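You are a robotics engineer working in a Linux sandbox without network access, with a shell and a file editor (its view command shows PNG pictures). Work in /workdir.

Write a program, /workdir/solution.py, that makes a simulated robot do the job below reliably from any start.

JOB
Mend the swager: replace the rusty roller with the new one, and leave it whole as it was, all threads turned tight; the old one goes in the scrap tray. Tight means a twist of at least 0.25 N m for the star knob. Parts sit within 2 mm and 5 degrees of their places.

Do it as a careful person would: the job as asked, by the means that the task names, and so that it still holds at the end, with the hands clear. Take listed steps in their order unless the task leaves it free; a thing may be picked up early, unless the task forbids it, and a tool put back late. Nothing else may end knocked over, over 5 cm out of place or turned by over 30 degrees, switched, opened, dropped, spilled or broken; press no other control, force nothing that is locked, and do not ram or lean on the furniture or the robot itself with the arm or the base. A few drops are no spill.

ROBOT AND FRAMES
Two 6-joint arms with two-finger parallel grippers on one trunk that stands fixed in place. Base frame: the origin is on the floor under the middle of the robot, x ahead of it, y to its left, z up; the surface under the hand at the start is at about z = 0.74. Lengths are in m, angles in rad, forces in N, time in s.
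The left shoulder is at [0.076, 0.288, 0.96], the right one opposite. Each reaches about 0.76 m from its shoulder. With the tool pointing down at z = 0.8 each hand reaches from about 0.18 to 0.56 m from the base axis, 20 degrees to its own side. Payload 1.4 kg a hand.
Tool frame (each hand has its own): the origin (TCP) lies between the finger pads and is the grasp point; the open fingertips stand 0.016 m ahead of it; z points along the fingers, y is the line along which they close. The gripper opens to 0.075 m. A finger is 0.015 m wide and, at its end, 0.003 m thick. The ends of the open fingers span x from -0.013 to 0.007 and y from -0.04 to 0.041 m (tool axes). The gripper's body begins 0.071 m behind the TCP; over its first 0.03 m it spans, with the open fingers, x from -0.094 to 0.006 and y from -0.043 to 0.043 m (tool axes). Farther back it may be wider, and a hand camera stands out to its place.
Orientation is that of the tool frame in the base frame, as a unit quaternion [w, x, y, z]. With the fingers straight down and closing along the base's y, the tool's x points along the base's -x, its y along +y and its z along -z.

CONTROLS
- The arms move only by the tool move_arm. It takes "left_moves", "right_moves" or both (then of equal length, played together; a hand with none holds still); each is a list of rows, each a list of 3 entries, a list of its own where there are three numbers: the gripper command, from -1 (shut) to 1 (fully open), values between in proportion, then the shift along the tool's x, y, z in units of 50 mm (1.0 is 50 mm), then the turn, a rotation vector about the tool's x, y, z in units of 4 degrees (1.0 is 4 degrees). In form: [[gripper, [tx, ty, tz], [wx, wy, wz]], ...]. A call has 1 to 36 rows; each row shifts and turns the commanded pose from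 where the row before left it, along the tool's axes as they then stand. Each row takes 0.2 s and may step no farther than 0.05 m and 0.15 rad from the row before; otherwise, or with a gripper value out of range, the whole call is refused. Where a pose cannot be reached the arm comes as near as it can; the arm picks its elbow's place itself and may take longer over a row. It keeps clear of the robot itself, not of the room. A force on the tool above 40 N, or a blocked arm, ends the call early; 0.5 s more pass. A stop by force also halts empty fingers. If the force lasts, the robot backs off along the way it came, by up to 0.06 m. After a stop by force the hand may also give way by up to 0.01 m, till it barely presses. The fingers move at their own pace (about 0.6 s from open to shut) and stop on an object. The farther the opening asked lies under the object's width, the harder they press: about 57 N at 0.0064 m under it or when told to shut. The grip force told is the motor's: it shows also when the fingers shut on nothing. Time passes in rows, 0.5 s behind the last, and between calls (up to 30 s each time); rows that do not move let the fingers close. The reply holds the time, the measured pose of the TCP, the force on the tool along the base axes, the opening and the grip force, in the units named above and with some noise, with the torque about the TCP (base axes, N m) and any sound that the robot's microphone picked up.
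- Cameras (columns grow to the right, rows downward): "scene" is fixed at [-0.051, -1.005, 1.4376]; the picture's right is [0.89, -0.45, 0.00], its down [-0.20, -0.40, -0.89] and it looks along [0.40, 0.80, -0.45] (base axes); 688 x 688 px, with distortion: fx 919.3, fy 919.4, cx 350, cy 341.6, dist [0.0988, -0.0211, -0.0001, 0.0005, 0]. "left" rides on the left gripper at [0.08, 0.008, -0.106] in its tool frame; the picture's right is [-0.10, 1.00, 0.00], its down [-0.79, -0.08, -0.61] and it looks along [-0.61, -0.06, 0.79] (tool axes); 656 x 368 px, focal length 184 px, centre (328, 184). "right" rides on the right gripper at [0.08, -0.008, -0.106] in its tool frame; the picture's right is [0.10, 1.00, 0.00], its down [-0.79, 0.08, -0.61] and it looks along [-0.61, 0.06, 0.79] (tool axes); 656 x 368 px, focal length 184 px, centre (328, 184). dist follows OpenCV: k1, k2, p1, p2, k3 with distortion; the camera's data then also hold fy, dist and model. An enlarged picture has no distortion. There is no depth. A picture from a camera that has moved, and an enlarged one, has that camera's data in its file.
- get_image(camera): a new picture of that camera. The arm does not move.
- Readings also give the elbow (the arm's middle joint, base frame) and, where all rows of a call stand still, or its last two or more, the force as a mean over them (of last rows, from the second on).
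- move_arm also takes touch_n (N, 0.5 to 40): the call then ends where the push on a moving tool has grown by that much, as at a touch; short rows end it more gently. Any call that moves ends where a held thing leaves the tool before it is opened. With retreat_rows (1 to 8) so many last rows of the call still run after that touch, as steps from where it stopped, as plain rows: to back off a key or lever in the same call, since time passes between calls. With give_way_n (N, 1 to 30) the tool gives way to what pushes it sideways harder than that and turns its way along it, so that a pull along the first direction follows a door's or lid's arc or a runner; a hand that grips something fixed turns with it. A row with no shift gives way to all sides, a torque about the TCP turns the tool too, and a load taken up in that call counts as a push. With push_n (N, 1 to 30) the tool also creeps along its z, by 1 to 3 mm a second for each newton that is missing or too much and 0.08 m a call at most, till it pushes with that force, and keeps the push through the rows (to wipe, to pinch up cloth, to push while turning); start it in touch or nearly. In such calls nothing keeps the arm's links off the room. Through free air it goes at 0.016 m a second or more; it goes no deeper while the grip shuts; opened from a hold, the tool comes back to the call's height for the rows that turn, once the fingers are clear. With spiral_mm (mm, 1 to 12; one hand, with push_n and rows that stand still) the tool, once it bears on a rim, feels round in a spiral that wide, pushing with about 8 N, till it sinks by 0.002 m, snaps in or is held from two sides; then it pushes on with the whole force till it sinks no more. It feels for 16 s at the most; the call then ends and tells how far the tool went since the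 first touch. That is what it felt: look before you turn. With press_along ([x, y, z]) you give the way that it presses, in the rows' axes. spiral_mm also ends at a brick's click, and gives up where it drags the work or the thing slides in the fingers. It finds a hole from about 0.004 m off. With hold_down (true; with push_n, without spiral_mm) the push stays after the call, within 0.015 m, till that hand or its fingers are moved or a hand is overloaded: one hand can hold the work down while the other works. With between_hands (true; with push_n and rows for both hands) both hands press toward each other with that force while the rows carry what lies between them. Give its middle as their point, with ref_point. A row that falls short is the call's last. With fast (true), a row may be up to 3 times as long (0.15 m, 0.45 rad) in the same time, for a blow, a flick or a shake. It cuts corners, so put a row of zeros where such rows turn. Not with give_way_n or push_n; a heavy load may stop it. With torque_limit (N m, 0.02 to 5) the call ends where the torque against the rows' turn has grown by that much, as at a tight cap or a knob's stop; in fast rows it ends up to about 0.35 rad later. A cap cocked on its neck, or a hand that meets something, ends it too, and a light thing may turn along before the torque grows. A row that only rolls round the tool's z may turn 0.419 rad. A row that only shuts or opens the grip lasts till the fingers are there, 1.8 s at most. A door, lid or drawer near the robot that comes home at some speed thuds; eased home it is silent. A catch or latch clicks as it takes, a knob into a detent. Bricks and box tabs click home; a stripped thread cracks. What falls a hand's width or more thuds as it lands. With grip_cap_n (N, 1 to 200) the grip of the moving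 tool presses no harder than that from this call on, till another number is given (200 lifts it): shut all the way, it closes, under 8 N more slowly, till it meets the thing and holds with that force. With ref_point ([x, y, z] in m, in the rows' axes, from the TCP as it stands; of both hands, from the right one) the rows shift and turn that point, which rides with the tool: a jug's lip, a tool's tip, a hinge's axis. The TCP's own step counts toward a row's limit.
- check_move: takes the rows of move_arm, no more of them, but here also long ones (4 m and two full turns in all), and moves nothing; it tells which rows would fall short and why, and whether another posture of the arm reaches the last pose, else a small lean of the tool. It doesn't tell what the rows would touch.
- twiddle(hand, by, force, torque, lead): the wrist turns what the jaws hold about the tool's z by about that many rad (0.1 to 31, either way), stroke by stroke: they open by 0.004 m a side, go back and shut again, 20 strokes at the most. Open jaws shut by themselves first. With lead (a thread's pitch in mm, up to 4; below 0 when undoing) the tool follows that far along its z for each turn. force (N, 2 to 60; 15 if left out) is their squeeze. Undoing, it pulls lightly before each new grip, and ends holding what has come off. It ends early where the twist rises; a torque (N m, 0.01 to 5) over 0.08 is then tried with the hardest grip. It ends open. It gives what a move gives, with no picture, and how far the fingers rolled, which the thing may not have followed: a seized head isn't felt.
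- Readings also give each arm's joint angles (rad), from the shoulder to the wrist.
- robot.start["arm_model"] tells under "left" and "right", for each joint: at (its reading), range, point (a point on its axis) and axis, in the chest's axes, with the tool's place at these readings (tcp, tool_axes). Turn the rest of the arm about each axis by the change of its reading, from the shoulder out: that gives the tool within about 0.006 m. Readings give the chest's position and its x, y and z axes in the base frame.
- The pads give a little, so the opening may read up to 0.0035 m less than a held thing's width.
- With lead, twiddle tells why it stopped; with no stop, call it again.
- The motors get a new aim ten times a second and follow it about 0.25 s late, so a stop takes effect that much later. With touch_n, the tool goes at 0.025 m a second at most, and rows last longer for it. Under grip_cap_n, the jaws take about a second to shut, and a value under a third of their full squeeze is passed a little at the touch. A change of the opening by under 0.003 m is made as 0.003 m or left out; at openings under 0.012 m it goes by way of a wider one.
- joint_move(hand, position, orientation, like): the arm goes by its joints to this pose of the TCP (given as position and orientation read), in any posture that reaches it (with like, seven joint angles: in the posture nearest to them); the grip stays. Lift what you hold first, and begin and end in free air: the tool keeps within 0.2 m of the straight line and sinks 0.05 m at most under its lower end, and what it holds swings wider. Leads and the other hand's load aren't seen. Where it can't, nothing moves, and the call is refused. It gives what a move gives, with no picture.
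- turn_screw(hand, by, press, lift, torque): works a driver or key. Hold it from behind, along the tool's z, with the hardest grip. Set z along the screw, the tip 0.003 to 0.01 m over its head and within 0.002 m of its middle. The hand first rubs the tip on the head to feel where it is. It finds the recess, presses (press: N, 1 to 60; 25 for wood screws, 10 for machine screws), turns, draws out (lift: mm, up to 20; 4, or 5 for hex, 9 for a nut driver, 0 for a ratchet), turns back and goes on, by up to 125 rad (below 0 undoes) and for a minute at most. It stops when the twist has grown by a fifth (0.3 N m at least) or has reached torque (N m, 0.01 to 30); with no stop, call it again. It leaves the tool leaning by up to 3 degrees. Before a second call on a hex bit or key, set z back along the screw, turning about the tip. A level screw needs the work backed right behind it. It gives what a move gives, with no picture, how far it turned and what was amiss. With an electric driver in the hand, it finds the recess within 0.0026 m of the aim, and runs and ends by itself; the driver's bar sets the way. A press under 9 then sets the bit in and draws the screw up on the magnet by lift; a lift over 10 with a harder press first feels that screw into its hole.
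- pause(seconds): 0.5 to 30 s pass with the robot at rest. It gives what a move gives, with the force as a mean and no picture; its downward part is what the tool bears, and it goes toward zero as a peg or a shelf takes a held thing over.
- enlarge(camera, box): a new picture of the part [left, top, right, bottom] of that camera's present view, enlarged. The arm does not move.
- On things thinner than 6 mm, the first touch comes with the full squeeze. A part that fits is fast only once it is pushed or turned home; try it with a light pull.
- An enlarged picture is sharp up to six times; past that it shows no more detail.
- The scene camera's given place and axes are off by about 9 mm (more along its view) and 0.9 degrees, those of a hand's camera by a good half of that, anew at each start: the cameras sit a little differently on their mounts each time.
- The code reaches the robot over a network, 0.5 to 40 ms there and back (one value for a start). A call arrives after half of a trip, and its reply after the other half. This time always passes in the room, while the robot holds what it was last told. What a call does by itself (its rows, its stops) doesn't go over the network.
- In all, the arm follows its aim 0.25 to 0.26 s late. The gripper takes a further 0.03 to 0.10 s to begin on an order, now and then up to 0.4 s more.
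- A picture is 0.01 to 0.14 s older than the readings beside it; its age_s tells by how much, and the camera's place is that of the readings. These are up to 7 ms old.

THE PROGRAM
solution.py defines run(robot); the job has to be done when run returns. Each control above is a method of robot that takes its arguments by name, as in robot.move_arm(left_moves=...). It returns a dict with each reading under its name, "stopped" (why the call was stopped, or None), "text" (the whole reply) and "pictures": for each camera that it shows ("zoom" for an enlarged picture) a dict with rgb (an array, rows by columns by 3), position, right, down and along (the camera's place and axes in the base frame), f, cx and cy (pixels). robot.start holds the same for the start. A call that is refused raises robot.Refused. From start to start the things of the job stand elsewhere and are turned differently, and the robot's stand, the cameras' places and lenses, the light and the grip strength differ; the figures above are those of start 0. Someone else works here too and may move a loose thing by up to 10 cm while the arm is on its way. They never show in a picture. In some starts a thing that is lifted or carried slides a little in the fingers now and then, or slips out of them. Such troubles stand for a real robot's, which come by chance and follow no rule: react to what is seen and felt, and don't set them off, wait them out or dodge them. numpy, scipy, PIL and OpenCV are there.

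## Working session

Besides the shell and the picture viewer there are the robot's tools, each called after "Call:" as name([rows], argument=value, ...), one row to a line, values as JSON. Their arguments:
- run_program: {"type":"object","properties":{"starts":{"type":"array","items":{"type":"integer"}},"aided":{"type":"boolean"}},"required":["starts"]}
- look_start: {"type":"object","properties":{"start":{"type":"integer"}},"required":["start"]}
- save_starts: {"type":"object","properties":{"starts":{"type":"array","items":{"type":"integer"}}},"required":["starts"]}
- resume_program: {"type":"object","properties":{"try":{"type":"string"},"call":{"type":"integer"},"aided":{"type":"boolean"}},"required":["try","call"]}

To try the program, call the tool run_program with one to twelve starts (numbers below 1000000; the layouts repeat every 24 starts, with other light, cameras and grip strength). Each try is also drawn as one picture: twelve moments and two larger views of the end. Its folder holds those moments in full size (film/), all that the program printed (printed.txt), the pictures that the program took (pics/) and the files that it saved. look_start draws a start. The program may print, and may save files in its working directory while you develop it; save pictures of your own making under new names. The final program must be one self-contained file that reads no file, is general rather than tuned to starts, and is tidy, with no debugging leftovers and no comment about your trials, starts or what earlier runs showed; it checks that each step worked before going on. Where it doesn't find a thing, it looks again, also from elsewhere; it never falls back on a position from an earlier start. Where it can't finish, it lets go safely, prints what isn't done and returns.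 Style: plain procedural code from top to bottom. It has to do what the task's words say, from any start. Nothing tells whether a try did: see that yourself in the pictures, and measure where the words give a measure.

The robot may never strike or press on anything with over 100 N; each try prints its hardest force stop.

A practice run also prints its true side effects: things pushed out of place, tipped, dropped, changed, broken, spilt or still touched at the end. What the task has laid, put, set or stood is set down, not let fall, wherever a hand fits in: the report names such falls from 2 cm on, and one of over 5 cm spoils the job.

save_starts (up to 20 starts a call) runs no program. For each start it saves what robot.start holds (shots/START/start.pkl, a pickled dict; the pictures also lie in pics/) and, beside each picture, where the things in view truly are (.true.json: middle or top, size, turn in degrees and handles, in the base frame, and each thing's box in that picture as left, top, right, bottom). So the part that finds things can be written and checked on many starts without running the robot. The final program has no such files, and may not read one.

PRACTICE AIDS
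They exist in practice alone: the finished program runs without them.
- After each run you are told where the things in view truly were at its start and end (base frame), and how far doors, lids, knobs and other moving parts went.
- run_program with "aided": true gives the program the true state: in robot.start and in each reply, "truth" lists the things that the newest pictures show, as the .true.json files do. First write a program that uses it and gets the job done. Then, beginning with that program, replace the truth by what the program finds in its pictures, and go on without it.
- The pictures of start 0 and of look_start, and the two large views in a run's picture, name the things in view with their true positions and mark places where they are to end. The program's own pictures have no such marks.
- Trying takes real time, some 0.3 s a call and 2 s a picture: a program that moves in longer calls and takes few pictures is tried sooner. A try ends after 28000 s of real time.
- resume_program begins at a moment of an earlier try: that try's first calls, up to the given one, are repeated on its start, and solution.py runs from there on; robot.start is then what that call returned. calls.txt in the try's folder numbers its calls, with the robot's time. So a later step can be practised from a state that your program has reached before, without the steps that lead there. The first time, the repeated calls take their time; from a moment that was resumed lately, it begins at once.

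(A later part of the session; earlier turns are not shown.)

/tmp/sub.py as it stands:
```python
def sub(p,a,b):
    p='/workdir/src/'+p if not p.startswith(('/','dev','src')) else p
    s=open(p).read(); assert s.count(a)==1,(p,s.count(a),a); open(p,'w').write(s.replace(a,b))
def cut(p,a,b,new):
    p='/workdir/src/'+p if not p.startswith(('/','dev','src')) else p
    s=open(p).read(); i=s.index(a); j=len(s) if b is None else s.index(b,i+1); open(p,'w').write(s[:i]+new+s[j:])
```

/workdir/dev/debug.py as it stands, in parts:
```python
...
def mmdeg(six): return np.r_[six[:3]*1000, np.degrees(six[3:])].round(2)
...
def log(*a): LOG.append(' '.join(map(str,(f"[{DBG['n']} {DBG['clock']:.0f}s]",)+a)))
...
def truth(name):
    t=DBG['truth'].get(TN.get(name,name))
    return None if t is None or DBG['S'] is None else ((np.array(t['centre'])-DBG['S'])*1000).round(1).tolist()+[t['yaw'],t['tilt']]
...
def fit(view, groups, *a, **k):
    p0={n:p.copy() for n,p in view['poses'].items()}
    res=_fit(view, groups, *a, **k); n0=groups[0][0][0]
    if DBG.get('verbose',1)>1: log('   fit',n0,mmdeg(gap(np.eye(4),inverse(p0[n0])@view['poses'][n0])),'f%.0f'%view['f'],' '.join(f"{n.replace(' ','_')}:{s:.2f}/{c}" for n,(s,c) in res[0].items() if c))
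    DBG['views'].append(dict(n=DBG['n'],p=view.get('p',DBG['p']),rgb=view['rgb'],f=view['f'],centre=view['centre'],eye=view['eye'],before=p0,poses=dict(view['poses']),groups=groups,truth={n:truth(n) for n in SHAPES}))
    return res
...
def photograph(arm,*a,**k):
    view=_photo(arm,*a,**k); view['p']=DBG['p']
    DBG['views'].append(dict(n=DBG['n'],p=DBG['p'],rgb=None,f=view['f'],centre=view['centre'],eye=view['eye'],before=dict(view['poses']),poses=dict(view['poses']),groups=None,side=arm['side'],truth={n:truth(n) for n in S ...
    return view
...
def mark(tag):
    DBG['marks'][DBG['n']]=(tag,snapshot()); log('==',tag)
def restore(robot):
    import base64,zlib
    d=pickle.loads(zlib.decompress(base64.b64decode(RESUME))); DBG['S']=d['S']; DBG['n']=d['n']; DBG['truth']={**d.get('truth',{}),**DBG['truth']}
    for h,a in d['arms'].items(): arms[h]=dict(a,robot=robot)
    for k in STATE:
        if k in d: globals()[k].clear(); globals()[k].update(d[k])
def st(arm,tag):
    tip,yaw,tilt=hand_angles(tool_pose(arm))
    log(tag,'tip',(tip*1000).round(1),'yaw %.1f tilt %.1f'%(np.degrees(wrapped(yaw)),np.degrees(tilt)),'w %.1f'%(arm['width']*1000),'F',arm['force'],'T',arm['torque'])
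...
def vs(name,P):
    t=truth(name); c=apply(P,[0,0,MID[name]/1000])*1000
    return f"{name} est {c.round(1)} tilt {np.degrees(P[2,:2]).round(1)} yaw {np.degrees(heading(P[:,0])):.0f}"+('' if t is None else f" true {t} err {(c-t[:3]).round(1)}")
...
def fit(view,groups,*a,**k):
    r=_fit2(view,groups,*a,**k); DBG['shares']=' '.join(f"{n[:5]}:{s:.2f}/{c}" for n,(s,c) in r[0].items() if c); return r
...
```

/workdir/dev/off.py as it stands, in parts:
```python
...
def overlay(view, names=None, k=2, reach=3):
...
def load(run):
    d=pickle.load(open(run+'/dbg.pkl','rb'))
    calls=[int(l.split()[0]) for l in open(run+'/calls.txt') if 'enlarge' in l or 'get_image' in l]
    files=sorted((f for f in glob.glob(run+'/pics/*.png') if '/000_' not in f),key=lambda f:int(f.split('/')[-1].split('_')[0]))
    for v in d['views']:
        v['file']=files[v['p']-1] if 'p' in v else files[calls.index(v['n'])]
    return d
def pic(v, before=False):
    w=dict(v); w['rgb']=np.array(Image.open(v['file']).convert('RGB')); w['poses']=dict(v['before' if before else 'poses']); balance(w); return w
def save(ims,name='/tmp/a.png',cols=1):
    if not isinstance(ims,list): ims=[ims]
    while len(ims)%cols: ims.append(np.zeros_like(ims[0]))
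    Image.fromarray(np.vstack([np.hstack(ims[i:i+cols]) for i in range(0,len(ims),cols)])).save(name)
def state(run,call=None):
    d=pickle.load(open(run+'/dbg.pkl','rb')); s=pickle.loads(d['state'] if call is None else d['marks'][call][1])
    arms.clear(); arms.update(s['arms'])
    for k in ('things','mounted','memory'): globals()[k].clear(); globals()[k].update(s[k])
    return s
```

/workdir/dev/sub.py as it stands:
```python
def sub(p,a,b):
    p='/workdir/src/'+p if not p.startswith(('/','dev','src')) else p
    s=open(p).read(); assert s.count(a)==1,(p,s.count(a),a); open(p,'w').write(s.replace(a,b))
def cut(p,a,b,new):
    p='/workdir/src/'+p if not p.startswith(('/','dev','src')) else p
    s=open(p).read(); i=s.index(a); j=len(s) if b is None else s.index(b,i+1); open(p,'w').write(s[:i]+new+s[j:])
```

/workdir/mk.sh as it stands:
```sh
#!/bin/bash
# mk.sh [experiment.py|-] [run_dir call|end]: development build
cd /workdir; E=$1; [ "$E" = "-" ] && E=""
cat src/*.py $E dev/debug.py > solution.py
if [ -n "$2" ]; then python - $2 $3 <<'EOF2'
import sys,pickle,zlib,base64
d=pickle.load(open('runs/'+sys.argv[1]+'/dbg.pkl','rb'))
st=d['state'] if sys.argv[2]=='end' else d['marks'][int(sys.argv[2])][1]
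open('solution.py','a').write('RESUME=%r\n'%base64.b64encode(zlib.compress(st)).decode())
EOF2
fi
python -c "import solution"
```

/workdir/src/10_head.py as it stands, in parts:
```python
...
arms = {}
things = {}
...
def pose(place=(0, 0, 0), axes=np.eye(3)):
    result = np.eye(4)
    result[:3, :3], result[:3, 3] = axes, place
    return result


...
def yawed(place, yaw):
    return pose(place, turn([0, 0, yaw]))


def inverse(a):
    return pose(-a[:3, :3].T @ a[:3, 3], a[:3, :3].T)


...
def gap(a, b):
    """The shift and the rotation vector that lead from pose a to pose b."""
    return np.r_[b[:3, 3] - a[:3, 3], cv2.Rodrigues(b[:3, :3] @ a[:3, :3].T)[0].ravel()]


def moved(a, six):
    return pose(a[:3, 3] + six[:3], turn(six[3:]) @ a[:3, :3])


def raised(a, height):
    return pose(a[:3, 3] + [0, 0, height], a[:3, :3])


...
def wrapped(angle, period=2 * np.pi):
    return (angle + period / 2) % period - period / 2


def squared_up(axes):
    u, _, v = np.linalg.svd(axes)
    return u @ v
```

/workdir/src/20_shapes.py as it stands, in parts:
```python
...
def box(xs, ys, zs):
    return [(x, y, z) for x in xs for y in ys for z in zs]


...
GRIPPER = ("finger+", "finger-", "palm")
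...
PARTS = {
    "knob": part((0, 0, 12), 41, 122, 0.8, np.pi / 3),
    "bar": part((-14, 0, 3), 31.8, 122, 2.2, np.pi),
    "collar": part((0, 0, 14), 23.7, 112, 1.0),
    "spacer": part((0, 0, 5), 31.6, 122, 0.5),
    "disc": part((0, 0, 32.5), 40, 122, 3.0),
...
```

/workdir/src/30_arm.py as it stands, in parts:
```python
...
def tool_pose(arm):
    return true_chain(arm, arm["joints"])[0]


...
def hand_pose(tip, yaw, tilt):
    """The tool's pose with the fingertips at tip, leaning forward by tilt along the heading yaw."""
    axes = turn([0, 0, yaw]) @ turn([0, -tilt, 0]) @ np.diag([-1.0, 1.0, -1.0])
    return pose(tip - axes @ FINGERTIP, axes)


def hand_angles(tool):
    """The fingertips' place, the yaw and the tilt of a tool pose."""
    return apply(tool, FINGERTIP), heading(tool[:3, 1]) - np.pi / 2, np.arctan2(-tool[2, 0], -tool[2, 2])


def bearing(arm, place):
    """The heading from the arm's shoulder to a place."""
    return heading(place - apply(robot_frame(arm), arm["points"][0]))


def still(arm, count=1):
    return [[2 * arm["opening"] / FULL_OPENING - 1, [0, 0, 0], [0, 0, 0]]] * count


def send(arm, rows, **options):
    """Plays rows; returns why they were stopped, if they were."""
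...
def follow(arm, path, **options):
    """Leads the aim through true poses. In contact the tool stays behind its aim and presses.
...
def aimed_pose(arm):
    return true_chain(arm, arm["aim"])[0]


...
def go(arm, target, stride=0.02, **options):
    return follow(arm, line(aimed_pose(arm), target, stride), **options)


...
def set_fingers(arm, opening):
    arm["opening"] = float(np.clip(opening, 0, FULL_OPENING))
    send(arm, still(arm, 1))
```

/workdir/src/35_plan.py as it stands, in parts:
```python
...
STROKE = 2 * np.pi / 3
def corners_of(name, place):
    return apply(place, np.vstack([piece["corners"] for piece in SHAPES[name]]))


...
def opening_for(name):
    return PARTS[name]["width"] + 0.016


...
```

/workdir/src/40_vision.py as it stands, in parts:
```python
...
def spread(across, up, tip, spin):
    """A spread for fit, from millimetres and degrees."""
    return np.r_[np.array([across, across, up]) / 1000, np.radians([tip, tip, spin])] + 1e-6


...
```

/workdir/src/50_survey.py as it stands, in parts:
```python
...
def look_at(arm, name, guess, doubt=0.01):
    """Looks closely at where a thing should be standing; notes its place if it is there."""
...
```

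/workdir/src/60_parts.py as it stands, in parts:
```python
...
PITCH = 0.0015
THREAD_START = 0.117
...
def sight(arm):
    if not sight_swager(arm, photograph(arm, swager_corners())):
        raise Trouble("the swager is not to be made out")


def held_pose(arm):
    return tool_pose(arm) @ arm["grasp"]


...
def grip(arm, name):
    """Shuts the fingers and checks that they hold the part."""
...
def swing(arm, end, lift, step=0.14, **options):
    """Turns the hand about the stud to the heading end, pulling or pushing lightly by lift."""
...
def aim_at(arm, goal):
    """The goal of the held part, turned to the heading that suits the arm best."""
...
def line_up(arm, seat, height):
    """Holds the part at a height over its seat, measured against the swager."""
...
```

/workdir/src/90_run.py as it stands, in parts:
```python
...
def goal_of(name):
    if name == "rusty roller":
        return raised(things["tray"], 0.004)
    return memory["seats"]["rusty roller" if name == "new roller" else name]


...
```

```bash
cd /workdir; for r in 008_start5 009_start5 010_start5 011_start5 012_start5 013_start5; do echo == $r; wc -l runs/$r/printed.txt; grep -i "knob" runs/$r/printed.txt | cut -c1-190 | head -14; done; python - <<'E'
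import pickle,numpy as np
np.set_printoptions(precision=1,suppress=True,linewidth=200)
d=pickle.load(open('runs/017_start1/dbg.pkl','rb'))
for i,(k,kw,r) in enumerate(d['calls']):
    if 24<=i<=118 and k=='move_arm' and len(kw['left_moves'])>10: print(i+1,len(kw['left_moves']),np.array(r['left_position'])*1000,r['left_width'],r['left_ft_force'],r['left_ft_torque'],r['left_joint angles'][-1])
E
```

```text
== 008_start5
29 runs/008_start5/printed.txt
[12 13s] knob 0.77 [ -0.05   0.02 107.91  -0.    -0.01   0.31] [0.0, 0.0, 122.0, -90.0, 0]
[14 16s] knob 0.91 [ -0.04   0.32 107.91  -0.04   0.02  59.91] [0.0, 0.0, 122.0, -90.0, 0]
[16 21s] knob 0.8 [ -0.42   0.14 108.23  -0.03  -0.07  60.  ] [0.0, 0.0, 122.0, -90.0, 0]
== 009_start5
126 runs/009_start5/printed.txt
[12 13s] knob 0.89 [ -0.05  -0.01 107.89  -0.01  -0.02  60.26] [0.0, 0.0, 122.0, -90.0, 0]
[14 16s] knob 0.9 [ -0.14   0.25 107.98  -0.04  -0.02  60.02] [0.0, 0.0, 122.0, -90.0, 0]
[16 20s] knob 0.79 [ -0.39   0.06 108.06  -0.02  -0.08  60.07] [0.0, 0.0, 122.0, -90.0, 0]
[35 47s] knob 0.8 [  -0.44   -0.19  108.41    0.09    0.07 -155.08] [0.0, 0.0, 122.0, -5.0, 0]
[47 66s] knob 0.0 [  0.37  -0.29 109.16   0.02   0.07 -39.3 ] [0.0, 0.0, 122.0, 114.0, 0]
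[61 88s] knob 0.0 [  0.15   0.45 109.16  -0.05   0.06  70.35] [0.0, 0.0, 123.0, -127.0, 0]
[75 111s] knob 0.0 [  -0.46   -0.09  109.16    0.1     0.02 -169.65] [0.0, 0.0, 123.0, -6.0, 0]
[88 132s] knob 0.0 [  0.31  -0.35 109.16   0.02   0.07 -49.65] [0.0, 0.0, 124.0, 115.0, 0]
[100 152s] knob 0.0 [  0.15   0.45 109.16  -0.05   0.06  70.35] [0.0, 0.0, 124.0, -125.0, 0]
[112 172s] knob 0.0 [  -0.46   -0.09  109.16    0.1     0.02 -169.65] [0.0, 0.0, 125.0, -5.0, 0]
[124 192s] knob 0.0 [  0.31  -0.35 109.16   0.02   0.07 -49.65] [0.0, 0.0, 125.0, 115.0, 0]
[137 213s] knob 0.0 [  0.15   0.45 109.16  -0.05   0.06  70.35] [0.0, 0.0, 126.0, -126.0, 0]
[151 235s] knob 0.0 [  -0.46   -0.09  109.16    0.1     0.02 -169.65] [0.0, 0.0, 126.0, -6.0, 0]
[165 256s] knob 0.0 [  0.31  -0.35 109.16   0.02   0.07 -49.65] [0.0, 0.0, 127.0, 114.0, 0]
== 010_start5
8 runs/010_start5/printed.txt
== 011_start5
71 runs/011_start5/printed.txt
[341 603s] [{'name': 'star knob', 'centre': [0.645, 0.094, 0.761], 'size': [0.042, 0.048, 0.028], 'yaw': 138.0, 'tilt': 90, 'foot_top_z': [0.73, 0.792]}]
== 012_start5
1 runs/012_start5/printed.txt
== 013_start5
1 runs/013_start5/printed.txt
26 13 [424.8  40.7 878.1] 0.0409 [1.5, 1.7, -3.8] [-0.83, -0.32, 0.03] 1.068
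29 17 [429.8  42.9 878.3] 0.063 [2.8, -0.8, -0.5] [0.01, 0.02, -0.02] -1.051
31 17 [425.8  41.2 879.2] 0.0409 [-0.3, 3.5, -5.4] [-0.73, -0.13, -0.03] 1.056
34 17 [430.7  44.1 879.3] 0.063 [-0.8, -0.5, 0.1] [0.0, -0.03, 0.05] -1.049
36 17 [425.4  41.2 880.1] 0.0409 [-1.4, 4.6, -5.1] [-0.86, -0.28, -0.01] 1.054
39 17 [430.4  44.3 879.7] 0.063 [-1.4, 0.9, 0.2] [0.01, -0.02, 0.0] -1.047
41 17 [425.3  41.1 881.3] 0.0409 [-1.3, 4.7, -5.1] [-0.82, -0.2, -0.02] 1.054
44 17 [431.   44.2 881.6] 0.063 [-0.3, -0.2, -0.1] [-0.02, -0.02, 0.0] -1.049
46 17 [424.8  41.  882. ] 0.0409 [-2.6, 6.3, -4.2] [-1.0, -0.22, 0.07] 1.059
49 17 [430.5  44.4 882.3] 0.063 [-0.8, 0.3, 0.3] [0.0, 0.01, 0.02] -1.047
51 17 [425.4  41.1 883.9] 0.0409 [-0.4, 3.0, -3.9] [-0.57, -0.16, -0.04] 1.052
54 17 [430.8  44.  882.8] 0.063 [0.7, 0.1, 1.0] [0.01, -0.02, 0.01] -1.051
56 17 [425.2  40.9 882.8] 0.0409 [-1.7, 4.2, -5.4] [-0.95, -0.32, -0.07] 1.059
59 17 [430.3  43.9 883.2] 0.063 [-2.7, 1.6, -0.2] [0.0, -0.04, 0.01] -1.045
61 17 [426.   41.5 885. ] 0.0409 [-1.1, 3.7, -3.9] [-0.69, -0.21, -0.02] 1.059
64 17 [430.8  43.1 883.6] 0.063 [-1.5, 0.7, 0.8] [0.02, 0.01, -0.04] -1.049
66 17 [425.2  41.3 884.3] 0.0409 [-1.1, 3.6, -5.1] [-0.82, -0.18, -0.06] 1.052
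69 17 [430.7  43.9 884.9] 0.063 [-0.4, -0.3, 0.1] [0.01, -0.04, 0.01] -1.052
71 17 [425.1  41.  885.9] 0.0409 [-0.1, 3.5, -5.3] [-0.79, -0.32, 0.03] 1.052
74 17 [431.   44.9 883.1] 0.063 [0.0, 0.3, 0.2] [0.02, -0.03, 0.01] -1.047
76 17 [424.5  40.7 884.4] 0.0409 [0.2, 2.7, -4.1] [-0.42, -0.07, 0.02] 1.054
79 17 [430.6  45.2 883.3] 0.063 [-2.2, 1.8, -1.8] [-0.04, -0.04, 0.03] -1.054
81 17 [424.8  40.8 885.5] 0.0409 [-0.8, 3.8, -4.9] [-0.69, -0.18, -0.05] 1.052
84 17 [430.1  45.6 885.5] 0.063 [-0.7, 0.6, 0.8] [-0.01, 0.03, 0.0] -1.049
86 17 [423.9  40.7 886.6] 0.0409 [0.0, 2.9, -4.1] [-0.65, -0.13, -0.01] 1.054
89 17 [430.4  45.7 886.1] 0.063 [-0.7, 0.2, 0.3] [-0.02, 0.0, 0.02] -1.051
91 17 [424.1  40.8 887.3] 0.0409 [-1.0, 3.9, -6.7] [-0.73, -0.25, -0.07] 1.059
94 17 [430.4  44.5 886.9] 0.063 [-1.2, -0.4, 0.2] [0.04, 0.0, 0.03] -1.052
96 17 [425.2  41.2 888.3] 0.0409 [-0.2, 2.6, -4.5] [-0.74, -0.14, 0.01] 1.056
99 17 [431.   45.  887.7] 0.063 [-1.6, 1.2, -0.5] [0.02, -0.02, 0.01] -1.049
101 17 [424.5  41.  888.9] 0.0409 [-1.1, 3.1, -5.1] [-0.7, -0.14, -0.01] 1.056
104 17 [431.6  44.6 888.7] 0.063 [-1.2, 0.9, 0.0] [0.01, 0.01, 0.03] -1.051
106 17 [424.5  40.7 889.6] 0.0407 [-0.5, 5.4, -4.8] [-1.02, -0.09, -0.03] 1.052
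109 17 [432.   43.6 888.6] 0.0628 [-1.5, 0.4, -0.3] [0.01, -0.02, -0.02] -1.049
111 17 [426.   41.2 890. ] 0.0409 [1.1, 2.7, -4.3] [-0.8, 0.17, -0.06] 1.047
114 17 [432.1  43.5 889.9] 0.063 [0.6, 0.5, -0.3] [0.01, 0.04, 0.0] -1.051
116 17 [424.3  36.  901.2] 0.0409 [-2.1, 0.8, -0.7] [0.01, -0.04, -0.01] 1.044
119 18 [282.8 448.9 822. ] 0.0409 [0.1, -0.5, -0.6] [0.0, 0.01, 0.0] 1.038
```

```bash
cd /workdir; cat > dev/x5.py <<'E'

def run(robot):
    restore(robot)
    arm = [a for a in arms.values() if a['held']][0]
    seat = aim_at(arm, goal_of('knob'))
    line_up(arm, seat, 0.128); line_up(arm, seat, 0.127)
    def hp(tag):
        P=held_pose(arm); log(tag,(P[:3,3]*1000).round(2),'tilt',np.degrees(P[2,:2]).round(1),'lag',mmdeg(gap(aimed_pose(arm),tool_pose(arm)))[:3],'F',arm['force'])
    def shot():
        v=photograph(arm, np.array(box((-.026,.026),(-.026,.026),(.105,.155))),4); log(vs('knob',held_pose(arm)))
    hp('hover'); shot()
    go(arm, raised(aimed_pose(arm), -0.004), 0.002); hp('down')
    go(arm, raised(aimed_pose(arm), -0.004), 0.002); hp('down')
    shot()
    centre=aimed_pose(arm)
    for k in range(32):
        path=[]
        for j in range(1,4):
            a=(k+j/3)*np.pi/2; r=0.0007*a/(2*np.pi)+0.0005
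            path.append(moved(centre,np.array([r*np.cos(a),r*np.sin(a),0,0,0,0])))
        follow(arm,path); hp('r %.1f'%(r*1000))
        if held_pose(arm)[2,3]<0.121: break
    go(arm,centre); hp('centre'); shot()
    for k in range(3):
        go(arm, raised(aimed_pose(arm), -0.004), 0.002); hp('down')
    shot()
    mark('end')
E
./mk.sh dev/x5.py 017_start1 404
```

```text
(no output)
```

Call:
resume_program(try="017_start1", call=404, aided=true)

```text
start 1: the program ran to its end; ended at 594 s after 52 calls; force stops 0; side effects: swager knob is still touched; picture: runs/018_start1/film.png
truly, at the start (base frame, m): new roller middle [0.413, 0.264, 0.752], turned -156.0 degrees; black roller middle [0.43, -0.028, 0.792], turned -90.0 degrees; beading disc middle [0.43, 0.05, 0.801], turned -90.0 degrees; ring spacer middle [0.43, 0.05, 0.83], turned -90.0 degrees; bronze collar middle [0.43, 0.128, 0.82], turned -90.0 degrees; bronze collar middle [0.43, -0.028, 0.82], turned -90.0 degrees; bridge bar middle [0.43, 0.05, 0.843], turned -90.0 degrees; star knob middle [0.43, 0.05, 0.862], turned -90.0 degrees; rusty roller middle [0.43, 0.128, 0.792], turned -90.0 degrees; scrap tray top [0.327, -0.234, 0.744], turned -62.0 degrees; scrap tray middle [0.327, -0.234, 0.752], turned -62.0 degrees; leaflet middle [0.689, -0.078, 0.873], turned -82.0 degrees
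truly, at the end (base frame, m): new roller middle [0.43, 0.128, 0.792], turned -175.0 degrees; black roller middle [0.43, -0.028, 0.792], turned -90.0 degrees; beading disc middle [0.43, 0.05, 0.801], turned -150.0 degrees; ring spacer middle [0.43, 0.05, 0.83], turned -90.0 degrees; bronze collar middle [0.43, 0.128, 0.82], turned -90.0 degrees; bronze collar middle [0.43, -0.028, 0.82], turned -90.0 degrees; bridge bar middle [0.43, 0.05, 0.843], turned -90.0 degrees; star knob middle [0.43, 0.05, 0.871], turned 30.0 degrees; rusty roller middle [0.34, -0.246, 0.756], turned -121.0 degrees; scrap tray top [0.327, -0.234, 0.744], turned -62.0 degrees; leaflet middle [0.689, -0.078, 0.873], turned -82.0 degrees; scrap tray middle [0.327, -0.234, 0.752], turned -62.0 degrees
```

```bash
cd /workdir; cut -c1-170 runs/018_start1/log.txt | sed 's/  */ /g'; ls runs/018_start1/pics | tail -5
```

```text
[405 0s] held True knob:0.75/171 knob est [ 1.8 -0.1 156.4] tilt [0.9 0.6] yaw -59 true [1.0, -2.0, 156.0, 31.0, 2] err [0.8 1.9 0.4]
[406 0s] sight left innov [-1.28 -1.17 0.72 0.07 -0.06 -0.25] left [-0.2 -0.19 0.08 0.11 -0.07 -0.15]
[411 542s] lined knob est [ -0. -0.2 140.7] tilt [-0. -0.2] yaw -60 true [0.0, -2.0, 139.0, 30.0, 1] err [-0. 1.8 1.7]
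[412 542s] held True knob:0.84/38 knob est [ 0. -0.1 140.6] tilt [ 0.3 -0.3] yaw -60 true [0.0, -2.0, 139.0, 30.0, 1] err [0. 1.9 1.6]
[413 542s] sight left innov [-0.61 -1.2 -0.45 0.06 0.02 -0.26] left [-0.14 -0.5 -0.23 0.07 0.01 -0.19]
[414 543s] lined knob est [ 0.2 0.1 141.5] tilt [ 0.2 -0.3] yaw -60 true [0.0, -1.0, 141.0, 30.0, 0] err [0.2 1.1 0.5]
[414 543s] hover [ 0.09 0.03 127.39] tilt [ 0.2 -0.3] lag [0. 0. 0.] F [-3. 1.6 -1.1]
[415 543s] knob est [ 0.2 0.1 141.5] tilt [ 0.2 -0.3] yaw -60 true [0.0, -1.0, 141.0, 30.0, 0] err [0.2 1.1 0.5]
[416 544s] down [ 0.15 -0.32 126.28] tilt [0.2 0. ] lag [-0.08 -0.47 2.9 ] F [ 0.7 0. -1. ]
[417 546s] down [ 0.37 -1. 123.57] tilt [0.3 0. ] lag [ 0.13 -1.07 4.17] F [ 0.4 -0.7 0.7]
[418 546s] knob est [ 0.4 -1. 137.7] tilt [0.3 0. ] yaw -60 true [1.0, -1.0, 137.0, 30.0, 0] err [-0.6 0. 0.7]
[419 547s] r 0.7 [ 0.79 -0.46 123.57] tilt [0.3 0.1] lag [ 0.52 -1.25 4.17] F [ 0.4 -0.4 1.7]
[420 549s] r 0.9 [ 0.42 -1.12 123.56] tilt [0.4 0.1] lag [ 0.98 -1.17 4.15] F [0.2 0.3 1.3]
[421 550s] r 1.0 [ 0.32 -1.22 123.56] tilt [0.4 0.1] lag [ 0.04 -0.24 4.16] F [-0.9 -0.6 -0.1]
[422 551s] r 1.2 [ 0.69 -0.55 123.57] tilt [0.3 0.1] lag [-0.78 -0.68 4.17] F [-1.1 0.4 0.1]
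[423 553s] r 1.4 [ 0.98 -0.06 123.47] tilt [0.3 0.1] lag [ 0.71 -1.56 4.08] F [ 0. -0.3 1.4]
[424 554s] r 1.6 [ 0.22 -1.31 123.56] tilt [0.4 0.1] lag [ 1.49 -1.36 4.15] F [ 1.4 -0.6 1.1]
[425 555s] r 1.7 [ 0.13 -1.41 123.36] tilt [0.4 0.1] lag [-0.16 0.26 3.95] F [-0.3 0. -0.9]
[426 557s] r 1.9 [ 1.79 -0.75 123.65] tilt [0.4 0.1] lag [-0.39 -0.79 4.24] F [-1. -0.3 -0.9]
[427 558s] r 2.1 [ 1.93 -0.38 123.64] tilt [0.5 0.1] lag [ 1.6 -2.47 4.22] F [-0.4 -0.7 1.1]
[428 559s] r 2.3 [ 0.97 -1.9 123.61] tilt [0.7 0.3] lag [ 2.79 -1.86 4.18] F [ 0.7 -0.1 1.1]
[429 561s] r 2.4 [ 0.87 -2.16 123.45] tilt [0.4 0.2] lag [0.55 0.17 4.04] F [-0.5 -0.1 -0.3]
[430 562s] r 2.6 [ 2.57 -0.82 123.54] tilt [0.5 0.2] lag [-0.39 -0.89 4.12] F [-0.3 0. -0.7]
[431 563s] r 2.8 [ 2.61 -0.36 123.62] tilt [0.6 0.3] lag [ 2.2 -3.17 4.2 ] F [ 0.9 -0.6 2. ]
[432 565s] r 2.9 [ 1.49 -2.01 123.89] tilt [0.9 0.5] lag [ 3.89 -1.95 4.44] F [ 1. -0.6 0.9]
[433 566s] r 3.1 [ 1.29 -2.36 123.52] tilt [0.5 0.4] lag [0.85 0.68 4.11] F [-0.7 1. -0.2]
[434 568s] r 3.3 [ 2.77 -0.78 123.26] tilt [0.3 0.1] lag [-0.79 -0.9 3.86] F [-0.6 -0.2 -0.5]
[435 569s] r 3.5 [ 3.38 0.16 123.7 ] tilt [0.8 0.4] lag [ 2.88 -3.29 4.26] F [ 3. -1.9 2.1]
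[436 570s] r 3.6 [ 1.87 -1.47 123.57] tilt [1.1 0.6] lag [ 4.87 -1.36 4.1 ] F [ 0.4 -0.3 1.1]
[437 572s] r 3.8 [ 0.8 -2.55 123.43] tilt [0.5 0.4] lag [0.36 1.19 4.01] F [-0.4 0.2 -0.4]
[438 573s] r 4.0 [ 4.04 -0.76 123.24] tilt [0.3 0.3] lag [-0.3 -0.9 3.84] F [-1.1 0. 0.8]
[439 574s] r 4.2 [ 3.92 -0.16 123.69] tilt [0.9 0.4] lag [ 3.38 -4.29 4.24] F [ 0.9 -1. 1.9]
[440 576s] r 4.3 [ 1.39 -1.55 123.86] tilt [1.3 0.6] lag [ 5.07 -1.36 4.37] F [1.1 0.3 0.4]
[441 577s] r 4.5 [ 0.12 -2.78 123.35] tilt [0.3 0.3] lag [-0.22 1.6 3.95] F [0.5 0.8 0.5]
[442 578s] r 4.7 [ 3.61 -1.22 123.35] tilt [0.2 0.2] lag [-1.39 -1.39 3.96] F [-0.3 -0.4 -0.2]
[443 580s] r 4.9 [ 4.35 0.25 123.65] tilt [1.2 0.6] lag [ 3.66 -4.49 4.17] F [ 0.2 -0.6 1.3]
[444 581s] r 5.1 [ 1.21 -0.9 123.56] tilt [1.2 0.7] lag [ 5.56 -0.76 4.08] F [2.1 1. 0.8]
[445 582s] r 5.2 [ 0.27 -3.42 123.35] tilt [0.3 0.4] lag [-0.11 1.62 3.96] F [-0.8 0. -0.5]
[446 584s] r 5.4 [ 4.86 -0.71 123.24] tilt [0.2 0.3] lag [-0.91 -0.9 3.85] F [-0.9 -0.8 0.8]
[447 585s] r 5.6 [ 4.9 1.79 123.67] tilt [1. 0.6] lag [ 4.23 -3.72 4.21] F [ 1. -1.3 1.9]
[448 586s] r 5.8 [ 1.78 0.64 123.67] tilt [1. 0.9] lag [6.74 0.63 4.21] F [ 0.3 -0.1 2.4]
[449 588s] r 5.9 [ -1.43 -1.21 122.65] tilt [-0.5 0.4] lag [-1.61 4.21 3.33] F [-3.6 2.3 0.7]
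[450 589s] r 6.1 [ 1.45 1.13 123.18] tilt [-0.7 -0.2] lag [-4.59 0.69 3.86] F [-0.6 -0.1 0.6]
[451 590s] centre [ -0.77 1.54 120.37] tilt [-0.4 -0.2] lag [-0.78 1.2 1.04] F [ 0.1 0.5 -0.7]
[452 590s] knob est [ -0.6 1.5 134.5] tilt [-0.4 -0.2] yaw -60 true [0.0, 1.0, 133.0, 30.0, 0] err [-0.6 0.5 1.5]
[453 591s] down [ -0.48 1.19 117.45] tilt [-0.2 -0. ] lag [-0.58 0.91 2.1 ] F [-0.8 0.8 0.8]
[454 593s] down [ -0.39 1.11 117.24] tilt [-0.1 0.1] lag [-0.57 0.81 5.88] F [-0.3 -1.1 2.6]
[455 594s] down [ -0.54 0.95 117.05] tilt [-0.3 0.1] lag [-0.66 0.62 9.7 ] F [0.3 0.4 5.1]
[456 594s] knob est [ -0.5 0.9 131.2] tilt [-0.3 0.1] yaw -60 true [0.0, 0.0, 131.0, 30.0, 0] err [-0.5 0.9 0.2]
[456 594s] == end
[456 594s] real time 69
465_zoom.png
501_zoom.json
501_zoom.png
505_zoom.json
505_zoom.png
```

```bash
cd /workdir/dev; cat > q.py <<'E'
exec(open('off.py').read())
d=load('../runs/018_start1')
vs=[v for v in d['views'] if v['groups'] is None]
print([(v['n'],v['file'][-12:]) for v in vs])
save([overlay(pic(v),k=1) for v in vs if v['n'] in (413,415,418,456)],cols=2)
E
python q.py; ls ../runs/018_start1/pics | tail -22 | tr '\n' ' '
```

```text
[(405, '452_zoom.png'), (406, '453_zoom.png'), (412, '459_zoom.png'), (413, '460_zoom.png'), (415, '462_zoom.png'), (418, '465_zoom.png'), (452, '501_zoom.png'), (456, '505_zoom.png')]
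452_zoom.json 452_zoom.png 453_zoom.json 453_zoom.png 459_zoom.json 459_zoom.png 460_zoom.json 460_zoom.png 462_zoom.json 462_zoom.png 465_zoom.json 465_zoom.png 501_zoom.json 501_zoom.png 505_zoom.json 505_zoom.png 
```

View /tmp/a.png

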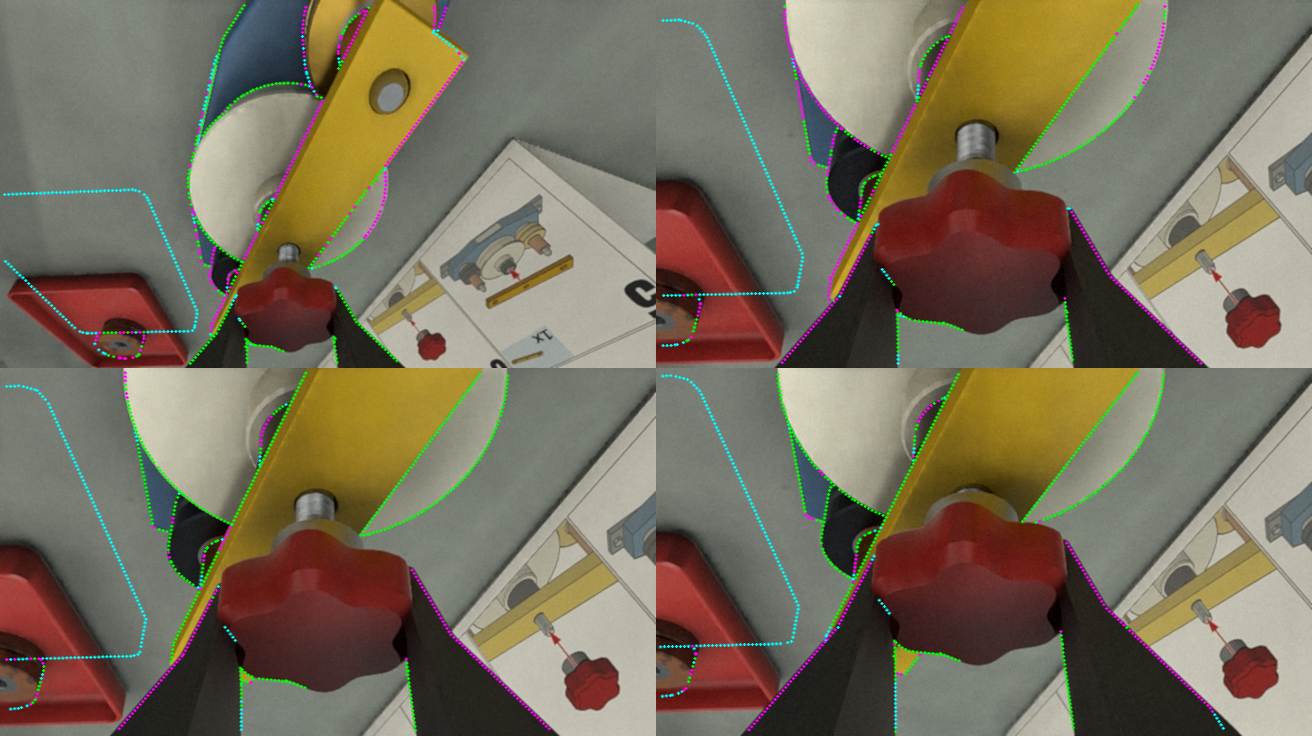

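```bash
cd /workdir/dev; cat > q.py <<'E'
exec(open('sub.py').read())
sub('10_head.py','''    return pose(-a[:3, :3].T @ a[:3, 3], a[:3, :3].T)
''','''    return np.linalg.inv(a)
''')
E
python q.py; cat > q.py <<'E'
exec(open('off.py').read())
d=load('../runs/018_start1')
s=state('../runs/018_start1')
g=arms['left']['grasp']; print(np.abs(g[:3,:3]@g[:3,:3].T-np.eye(3)).max(), mmdeg(gap(np.eye(4),g)))
ims=[]
for v in [v for v in d['views'] if v['groups'] is None]:
    w=pic(v); w['poses'].pop('tray'); P=w['poses']['knob']; w['poses']['knob']=pose(P[:3,3],squared_up(P[:3,:3]))
    k0=w['poses']['knob'].copy(); b0=w['poses']['base'].copy()
    fixed=['base']+[n for n in mounted]
    sh,_=fit(w,[(fixed,spread(4,4,1.5,1.5)),(['knob'],spread(2,2,2,2))]+[([n],spread(.4,.15,.1,.3)) for n in fixed[1:]]+[([n],spread(1,1,.1,.1)) for n in GRIPPER[:2]],(10,6,4,3,2))
    K=inverse(w['poses']['base'])@w['poses']['knob']
    print(v['n'],'rel',(K[:3,3]*1000).round(2),np.degrees(K[2,:2]).round(1),'was',((inverse(b0)@k0)[:3,3]*1000).round(2),'dk',mmdeg(gap(np.eye(4),inverse(k0)@w['poses']['knob'])),'%.2f/%d'%sh['knob'],v['truth']['knob'], [mmdeg(gap(np.eye(4),inverse(v['poses'][n])@w['poses'][n]))[:3] for n in GRIPPER[:2]])
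    if v['n'] in (418,456): ims.append(overlay(w,k=2)[100:700,300:1000])
save(ims,cols=2)
E
python q.py
```

```text
0.03179433615123006 [   3.73    0.52   27.74   -0.15 -161.61    2.35]
405 rel [  1.07  -1.03 142.77] [1.1 0.7] was [  1.94  -0.3  142.14] dk [ 0.05  0.16 -0.03  0.56  0.02  0.43] 0.74/168 [1.0, -2.0, 156.0, 31.0, 2] [array([ 0.8 ,  0.  , -0.26]), array([ 0.57, -0.11, -0.19])]
406 rel [  0.79  -1.38 142.67] [0.3 0.8] was [  2.01  -0.19 142.17] dk [ 0.07  0.03 -0.22  0.12  0.57  0.06] 0.81/58 [1.0, -2.0, 156.0, 31.0, 2] [array([0.13, 0.29, 0.01]), array([ 0.1 , -0.32,  0.  ])]
412 rel [ -0.66  -0.62 126.26] [ 0.1 -0.1] was [ -0.07  -0.22 126.49] dk [ 0.07  0.08 -0.02  0.2  -0.04  0.34] 0.68/167 [0.0, -2.0, 139.0, 30.0, 1] [array([ 0.85, -0.02, -0.29]), array([ 0.5 , -0.14, -0.12])]
413 rel [ -0.52  -1.71 125.71] [-0.4  0. ] was [ -0.05  -0.17 126.49] dk [ 0.38 -0.03 -0.33  0.37  0.58 -0.03] 0.80/65 [0.0, -2.0, 139.0, 30.0, 1] [array([ 0.18,  0.21, -0.  ]), array([ 0.15, -0.23,  0.09])]
415 rel [ -0.2   -0.91 127.29] [-0.2 -0.1] was [  0.09   0.03 127.39] dk [ 0.19  0.01 -0.13  0.25  0.27 -0.17] 0.69/124 [0.0, -1.0, 141.0, 30.0, 0] [array([ 0.67,  0.06, -0.2 ]), array([ 0.37, -0.16,  0.05])]
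418 rel [  0.84  -1.01 123.23] [0.  0.2] was [  0.37  -1.   123.57] dk [ 0.24  0.   -0.15  0.32  0.28  0.12] 0.74/125 [1.0, -1.0, 137.0, 30.0, 0] [array([ 0.64,  0.05, -0.17]), array([ 0.34, -0.19,  0.06])]
452 rel [ -0.87   1.22 120.09] [-0.9 -0.1] was [ -0.77   1.54 120.37] dk [ 0.12 -0.05 -0.09  0.14  0.34  0.06] 0.67/123 [0.0, 1.0, 133.0, 30.0, 0] [array([ 0.69,  0.01, -0.19]), array([ 0.39, -0.17,  0.01])]
456 rel [ -0.47   0.53 117.23] [-0.4  0.2] was [ -0.54   0.95 117.05] dk [ 0.26 -0.03 -0.16  0.21  0.17 -0.04] 0.70/125 [0.0, 0.0, 131.0, 30.0, 0] [array([ 0.74, -0.01, -0.26]), array([ 0.4 , -0.16,  0.02])]
```

View /tmp/a.png

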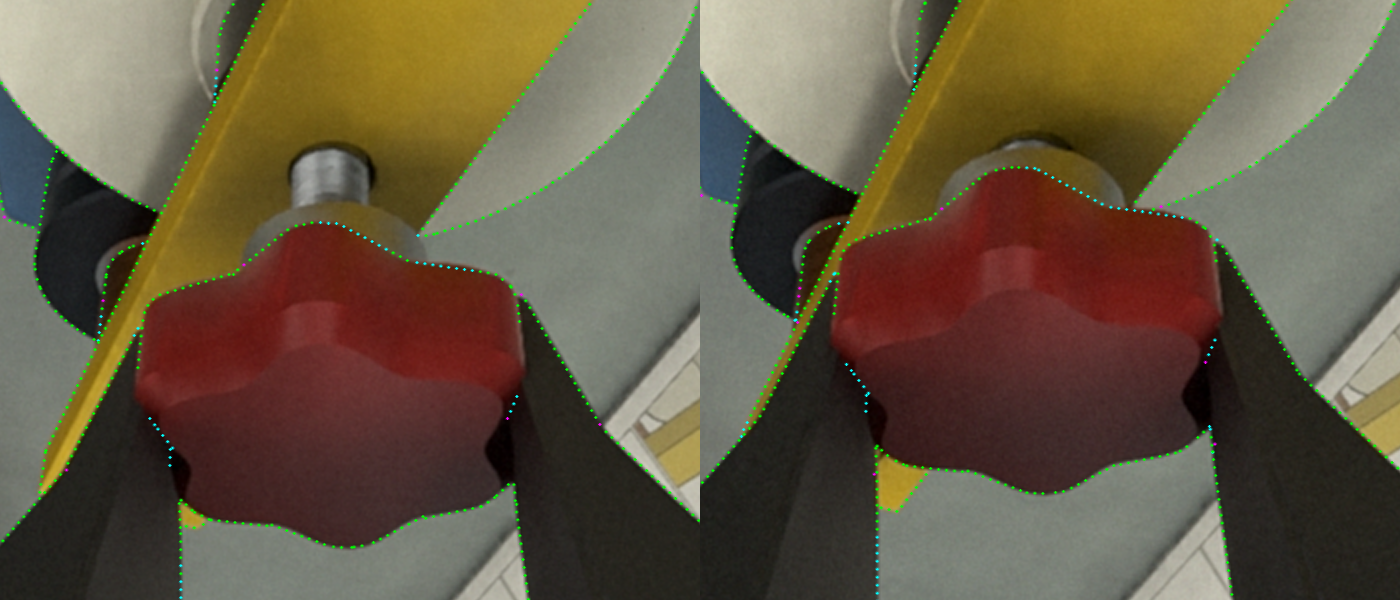

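```bash
cd /workdir; cat > dev/x6.py <<'E'

def run(robot):
    restore(robot)
    arm = [a for a in arms.values() if a['held']][0]
    arm['grasp']=pose(arm['grasp'][:3,3],squared_up(arm['grasp'][:3,:3]))
    things.pop('tray')
    end = bearing(arm, np.zeros(3)) - STROKE / 2
    tilt, height = hand_angles(tool_pose(arm))[2], THREAD_START
    go(arm, raised(aimed_pose(arm), 0.004)); st(arm,'eased')
    arm['held']=None
    tight=False
    for count in range(26):
        if height>0.1092:
            stopped = swing(arm, end, -0.003 * (count > 0), 0.14, torque_limit=0.25)
            st(arm, 'stroke %d' % count)
        else:
            for e in np.linspace(end+STROKE,end,13)[1:]:
                stopped = swing(arm, e, 0, 0.045, torque_limit=0.25)
                st(arm, 'step lag %.1f'%np.degrees(wrapped(hand_angles(tool_pose(arm))[1] - hand_angles(aimed_pose(arm))[1])))
                if stopped or abs(arm['torque'][2])>0.25: tight=True; break
        if tight: break
        yaw=hand_angles(tool_pose(arm))[1]
        height -= PITCH/3
        go(arm, tool_pose(arm)); set_fingers(arm, opening_for("knob") + 0.006)
        arm["aim"] = arm["joints"]
        tip = PARTS["knob"]["grip"] + [0, 0, height]
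        follow(arm, [hand_pose(tip, y, tilt) for y in np.linspace(wrapped(yaw), wrapped(yaw)+STROKE, 17)[1:]])
        if count%3==0 or height<0.111:
            things['knob']=yawed([0,0,height],yaw)
            sight(arm); look_at(arm,'knob',things['knob'],0.002)
            height=things['knob'][2,3]
        grip(arm,'knob'); mark('gripped')
    mark('tight')
    for k in range(3):
        swing(arm, hand_angles(aimed_pose(arm))[1] - 0.02, 0)
        send(arm, still(arm, 3))
        st(arm, 'tighten, lag %.1f' % np.degrees(wrapped(hand_angles(tool_pose(arm))[1] - hand_angles(aimed_pose(arm))[1])))
    photograph(arm, corners_of('knob', pose([0, 0, height]))); log(truth('knob'))
    mark('end')
E
./mk.sh dev/x6.py 018_start1 end
```

```text
(no output)
```

Call:
resume_program(try="018_start1", call=456, aided=true)

```text
start 1: the program ran to its end; ended at 839 s after 138 calls; force stops 0; side effects: swager knob is still touched; picture: runs/019_start1/film.png
truly, at the start (base frame, m): new roller middle [0.413, 0.264, 0.752], turned -156.0 degrees; black roller middle [0.43, -0.028, 0.792], turned -90.0 degrees; beading disc middle [0.43, 0.05, 0.801], turned -90.0 degrees; ring spacer middle [0.43, 0.05, 0.83], turned -90.0 degrees; bronze collar middle [0.43, 0.128, 0.82], turned -90.0 degrees; bronze collar middle [0.43, -0.028, 0.82], turned -90.0 degrees; bridge bar middle [0.43, 0.05, 0.843], turned -90.0 degrees; star knob middle [0.43, 0.05, 0.862], turned -90.0 degrees; rusty roller middle [0.43, 0.128, 0.792], turned -90.0 degrees; scrap tray top [0.327, -0.234, 0.744], turned -62.0 degrees; scrap tray middle [0.327, -0.234, 0.752], turned -62.0 degrees; leaflet middle [0.689, -0.078, 0.873], turned -82.0 degrees
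truly, at the end (base frame, m): new roller middle [0.43, 0.128, 0.792], turned -175.0 degrees; black roller middle [0.43, -0.028, 0.792], turned -90.0 degrees; beading disc middle [0.43, 0.05, 0.801], turned -150.0 degrees; ring spacer middle [0.43, 0.05, 0.83], turned -90.0 degrees; bronze collar middle [0.43, 0.128, 0.82], turned -90.0 degrees; bronze collar middle [0.43, -0.028, 0.82], turned -90.0 degrees; bridge bar middle [0.43, 0.05, 0.843], turned -90.0 degrees; star knob middle [0.43, 0.05, 0.862], turned 30.0 degrees; rusty roller middle [0.34, -0.246, 0.756], turned -121.0 degrees; scrap tray top [0.327, -0.234, 0.744], turned -62.0 degrees; leaflet middle [0.689, -0.078, 0.873], turned -82.0 degrees; scrap tray middle [0.327, -0.234, 0.752], turned -62.0 degrees
```

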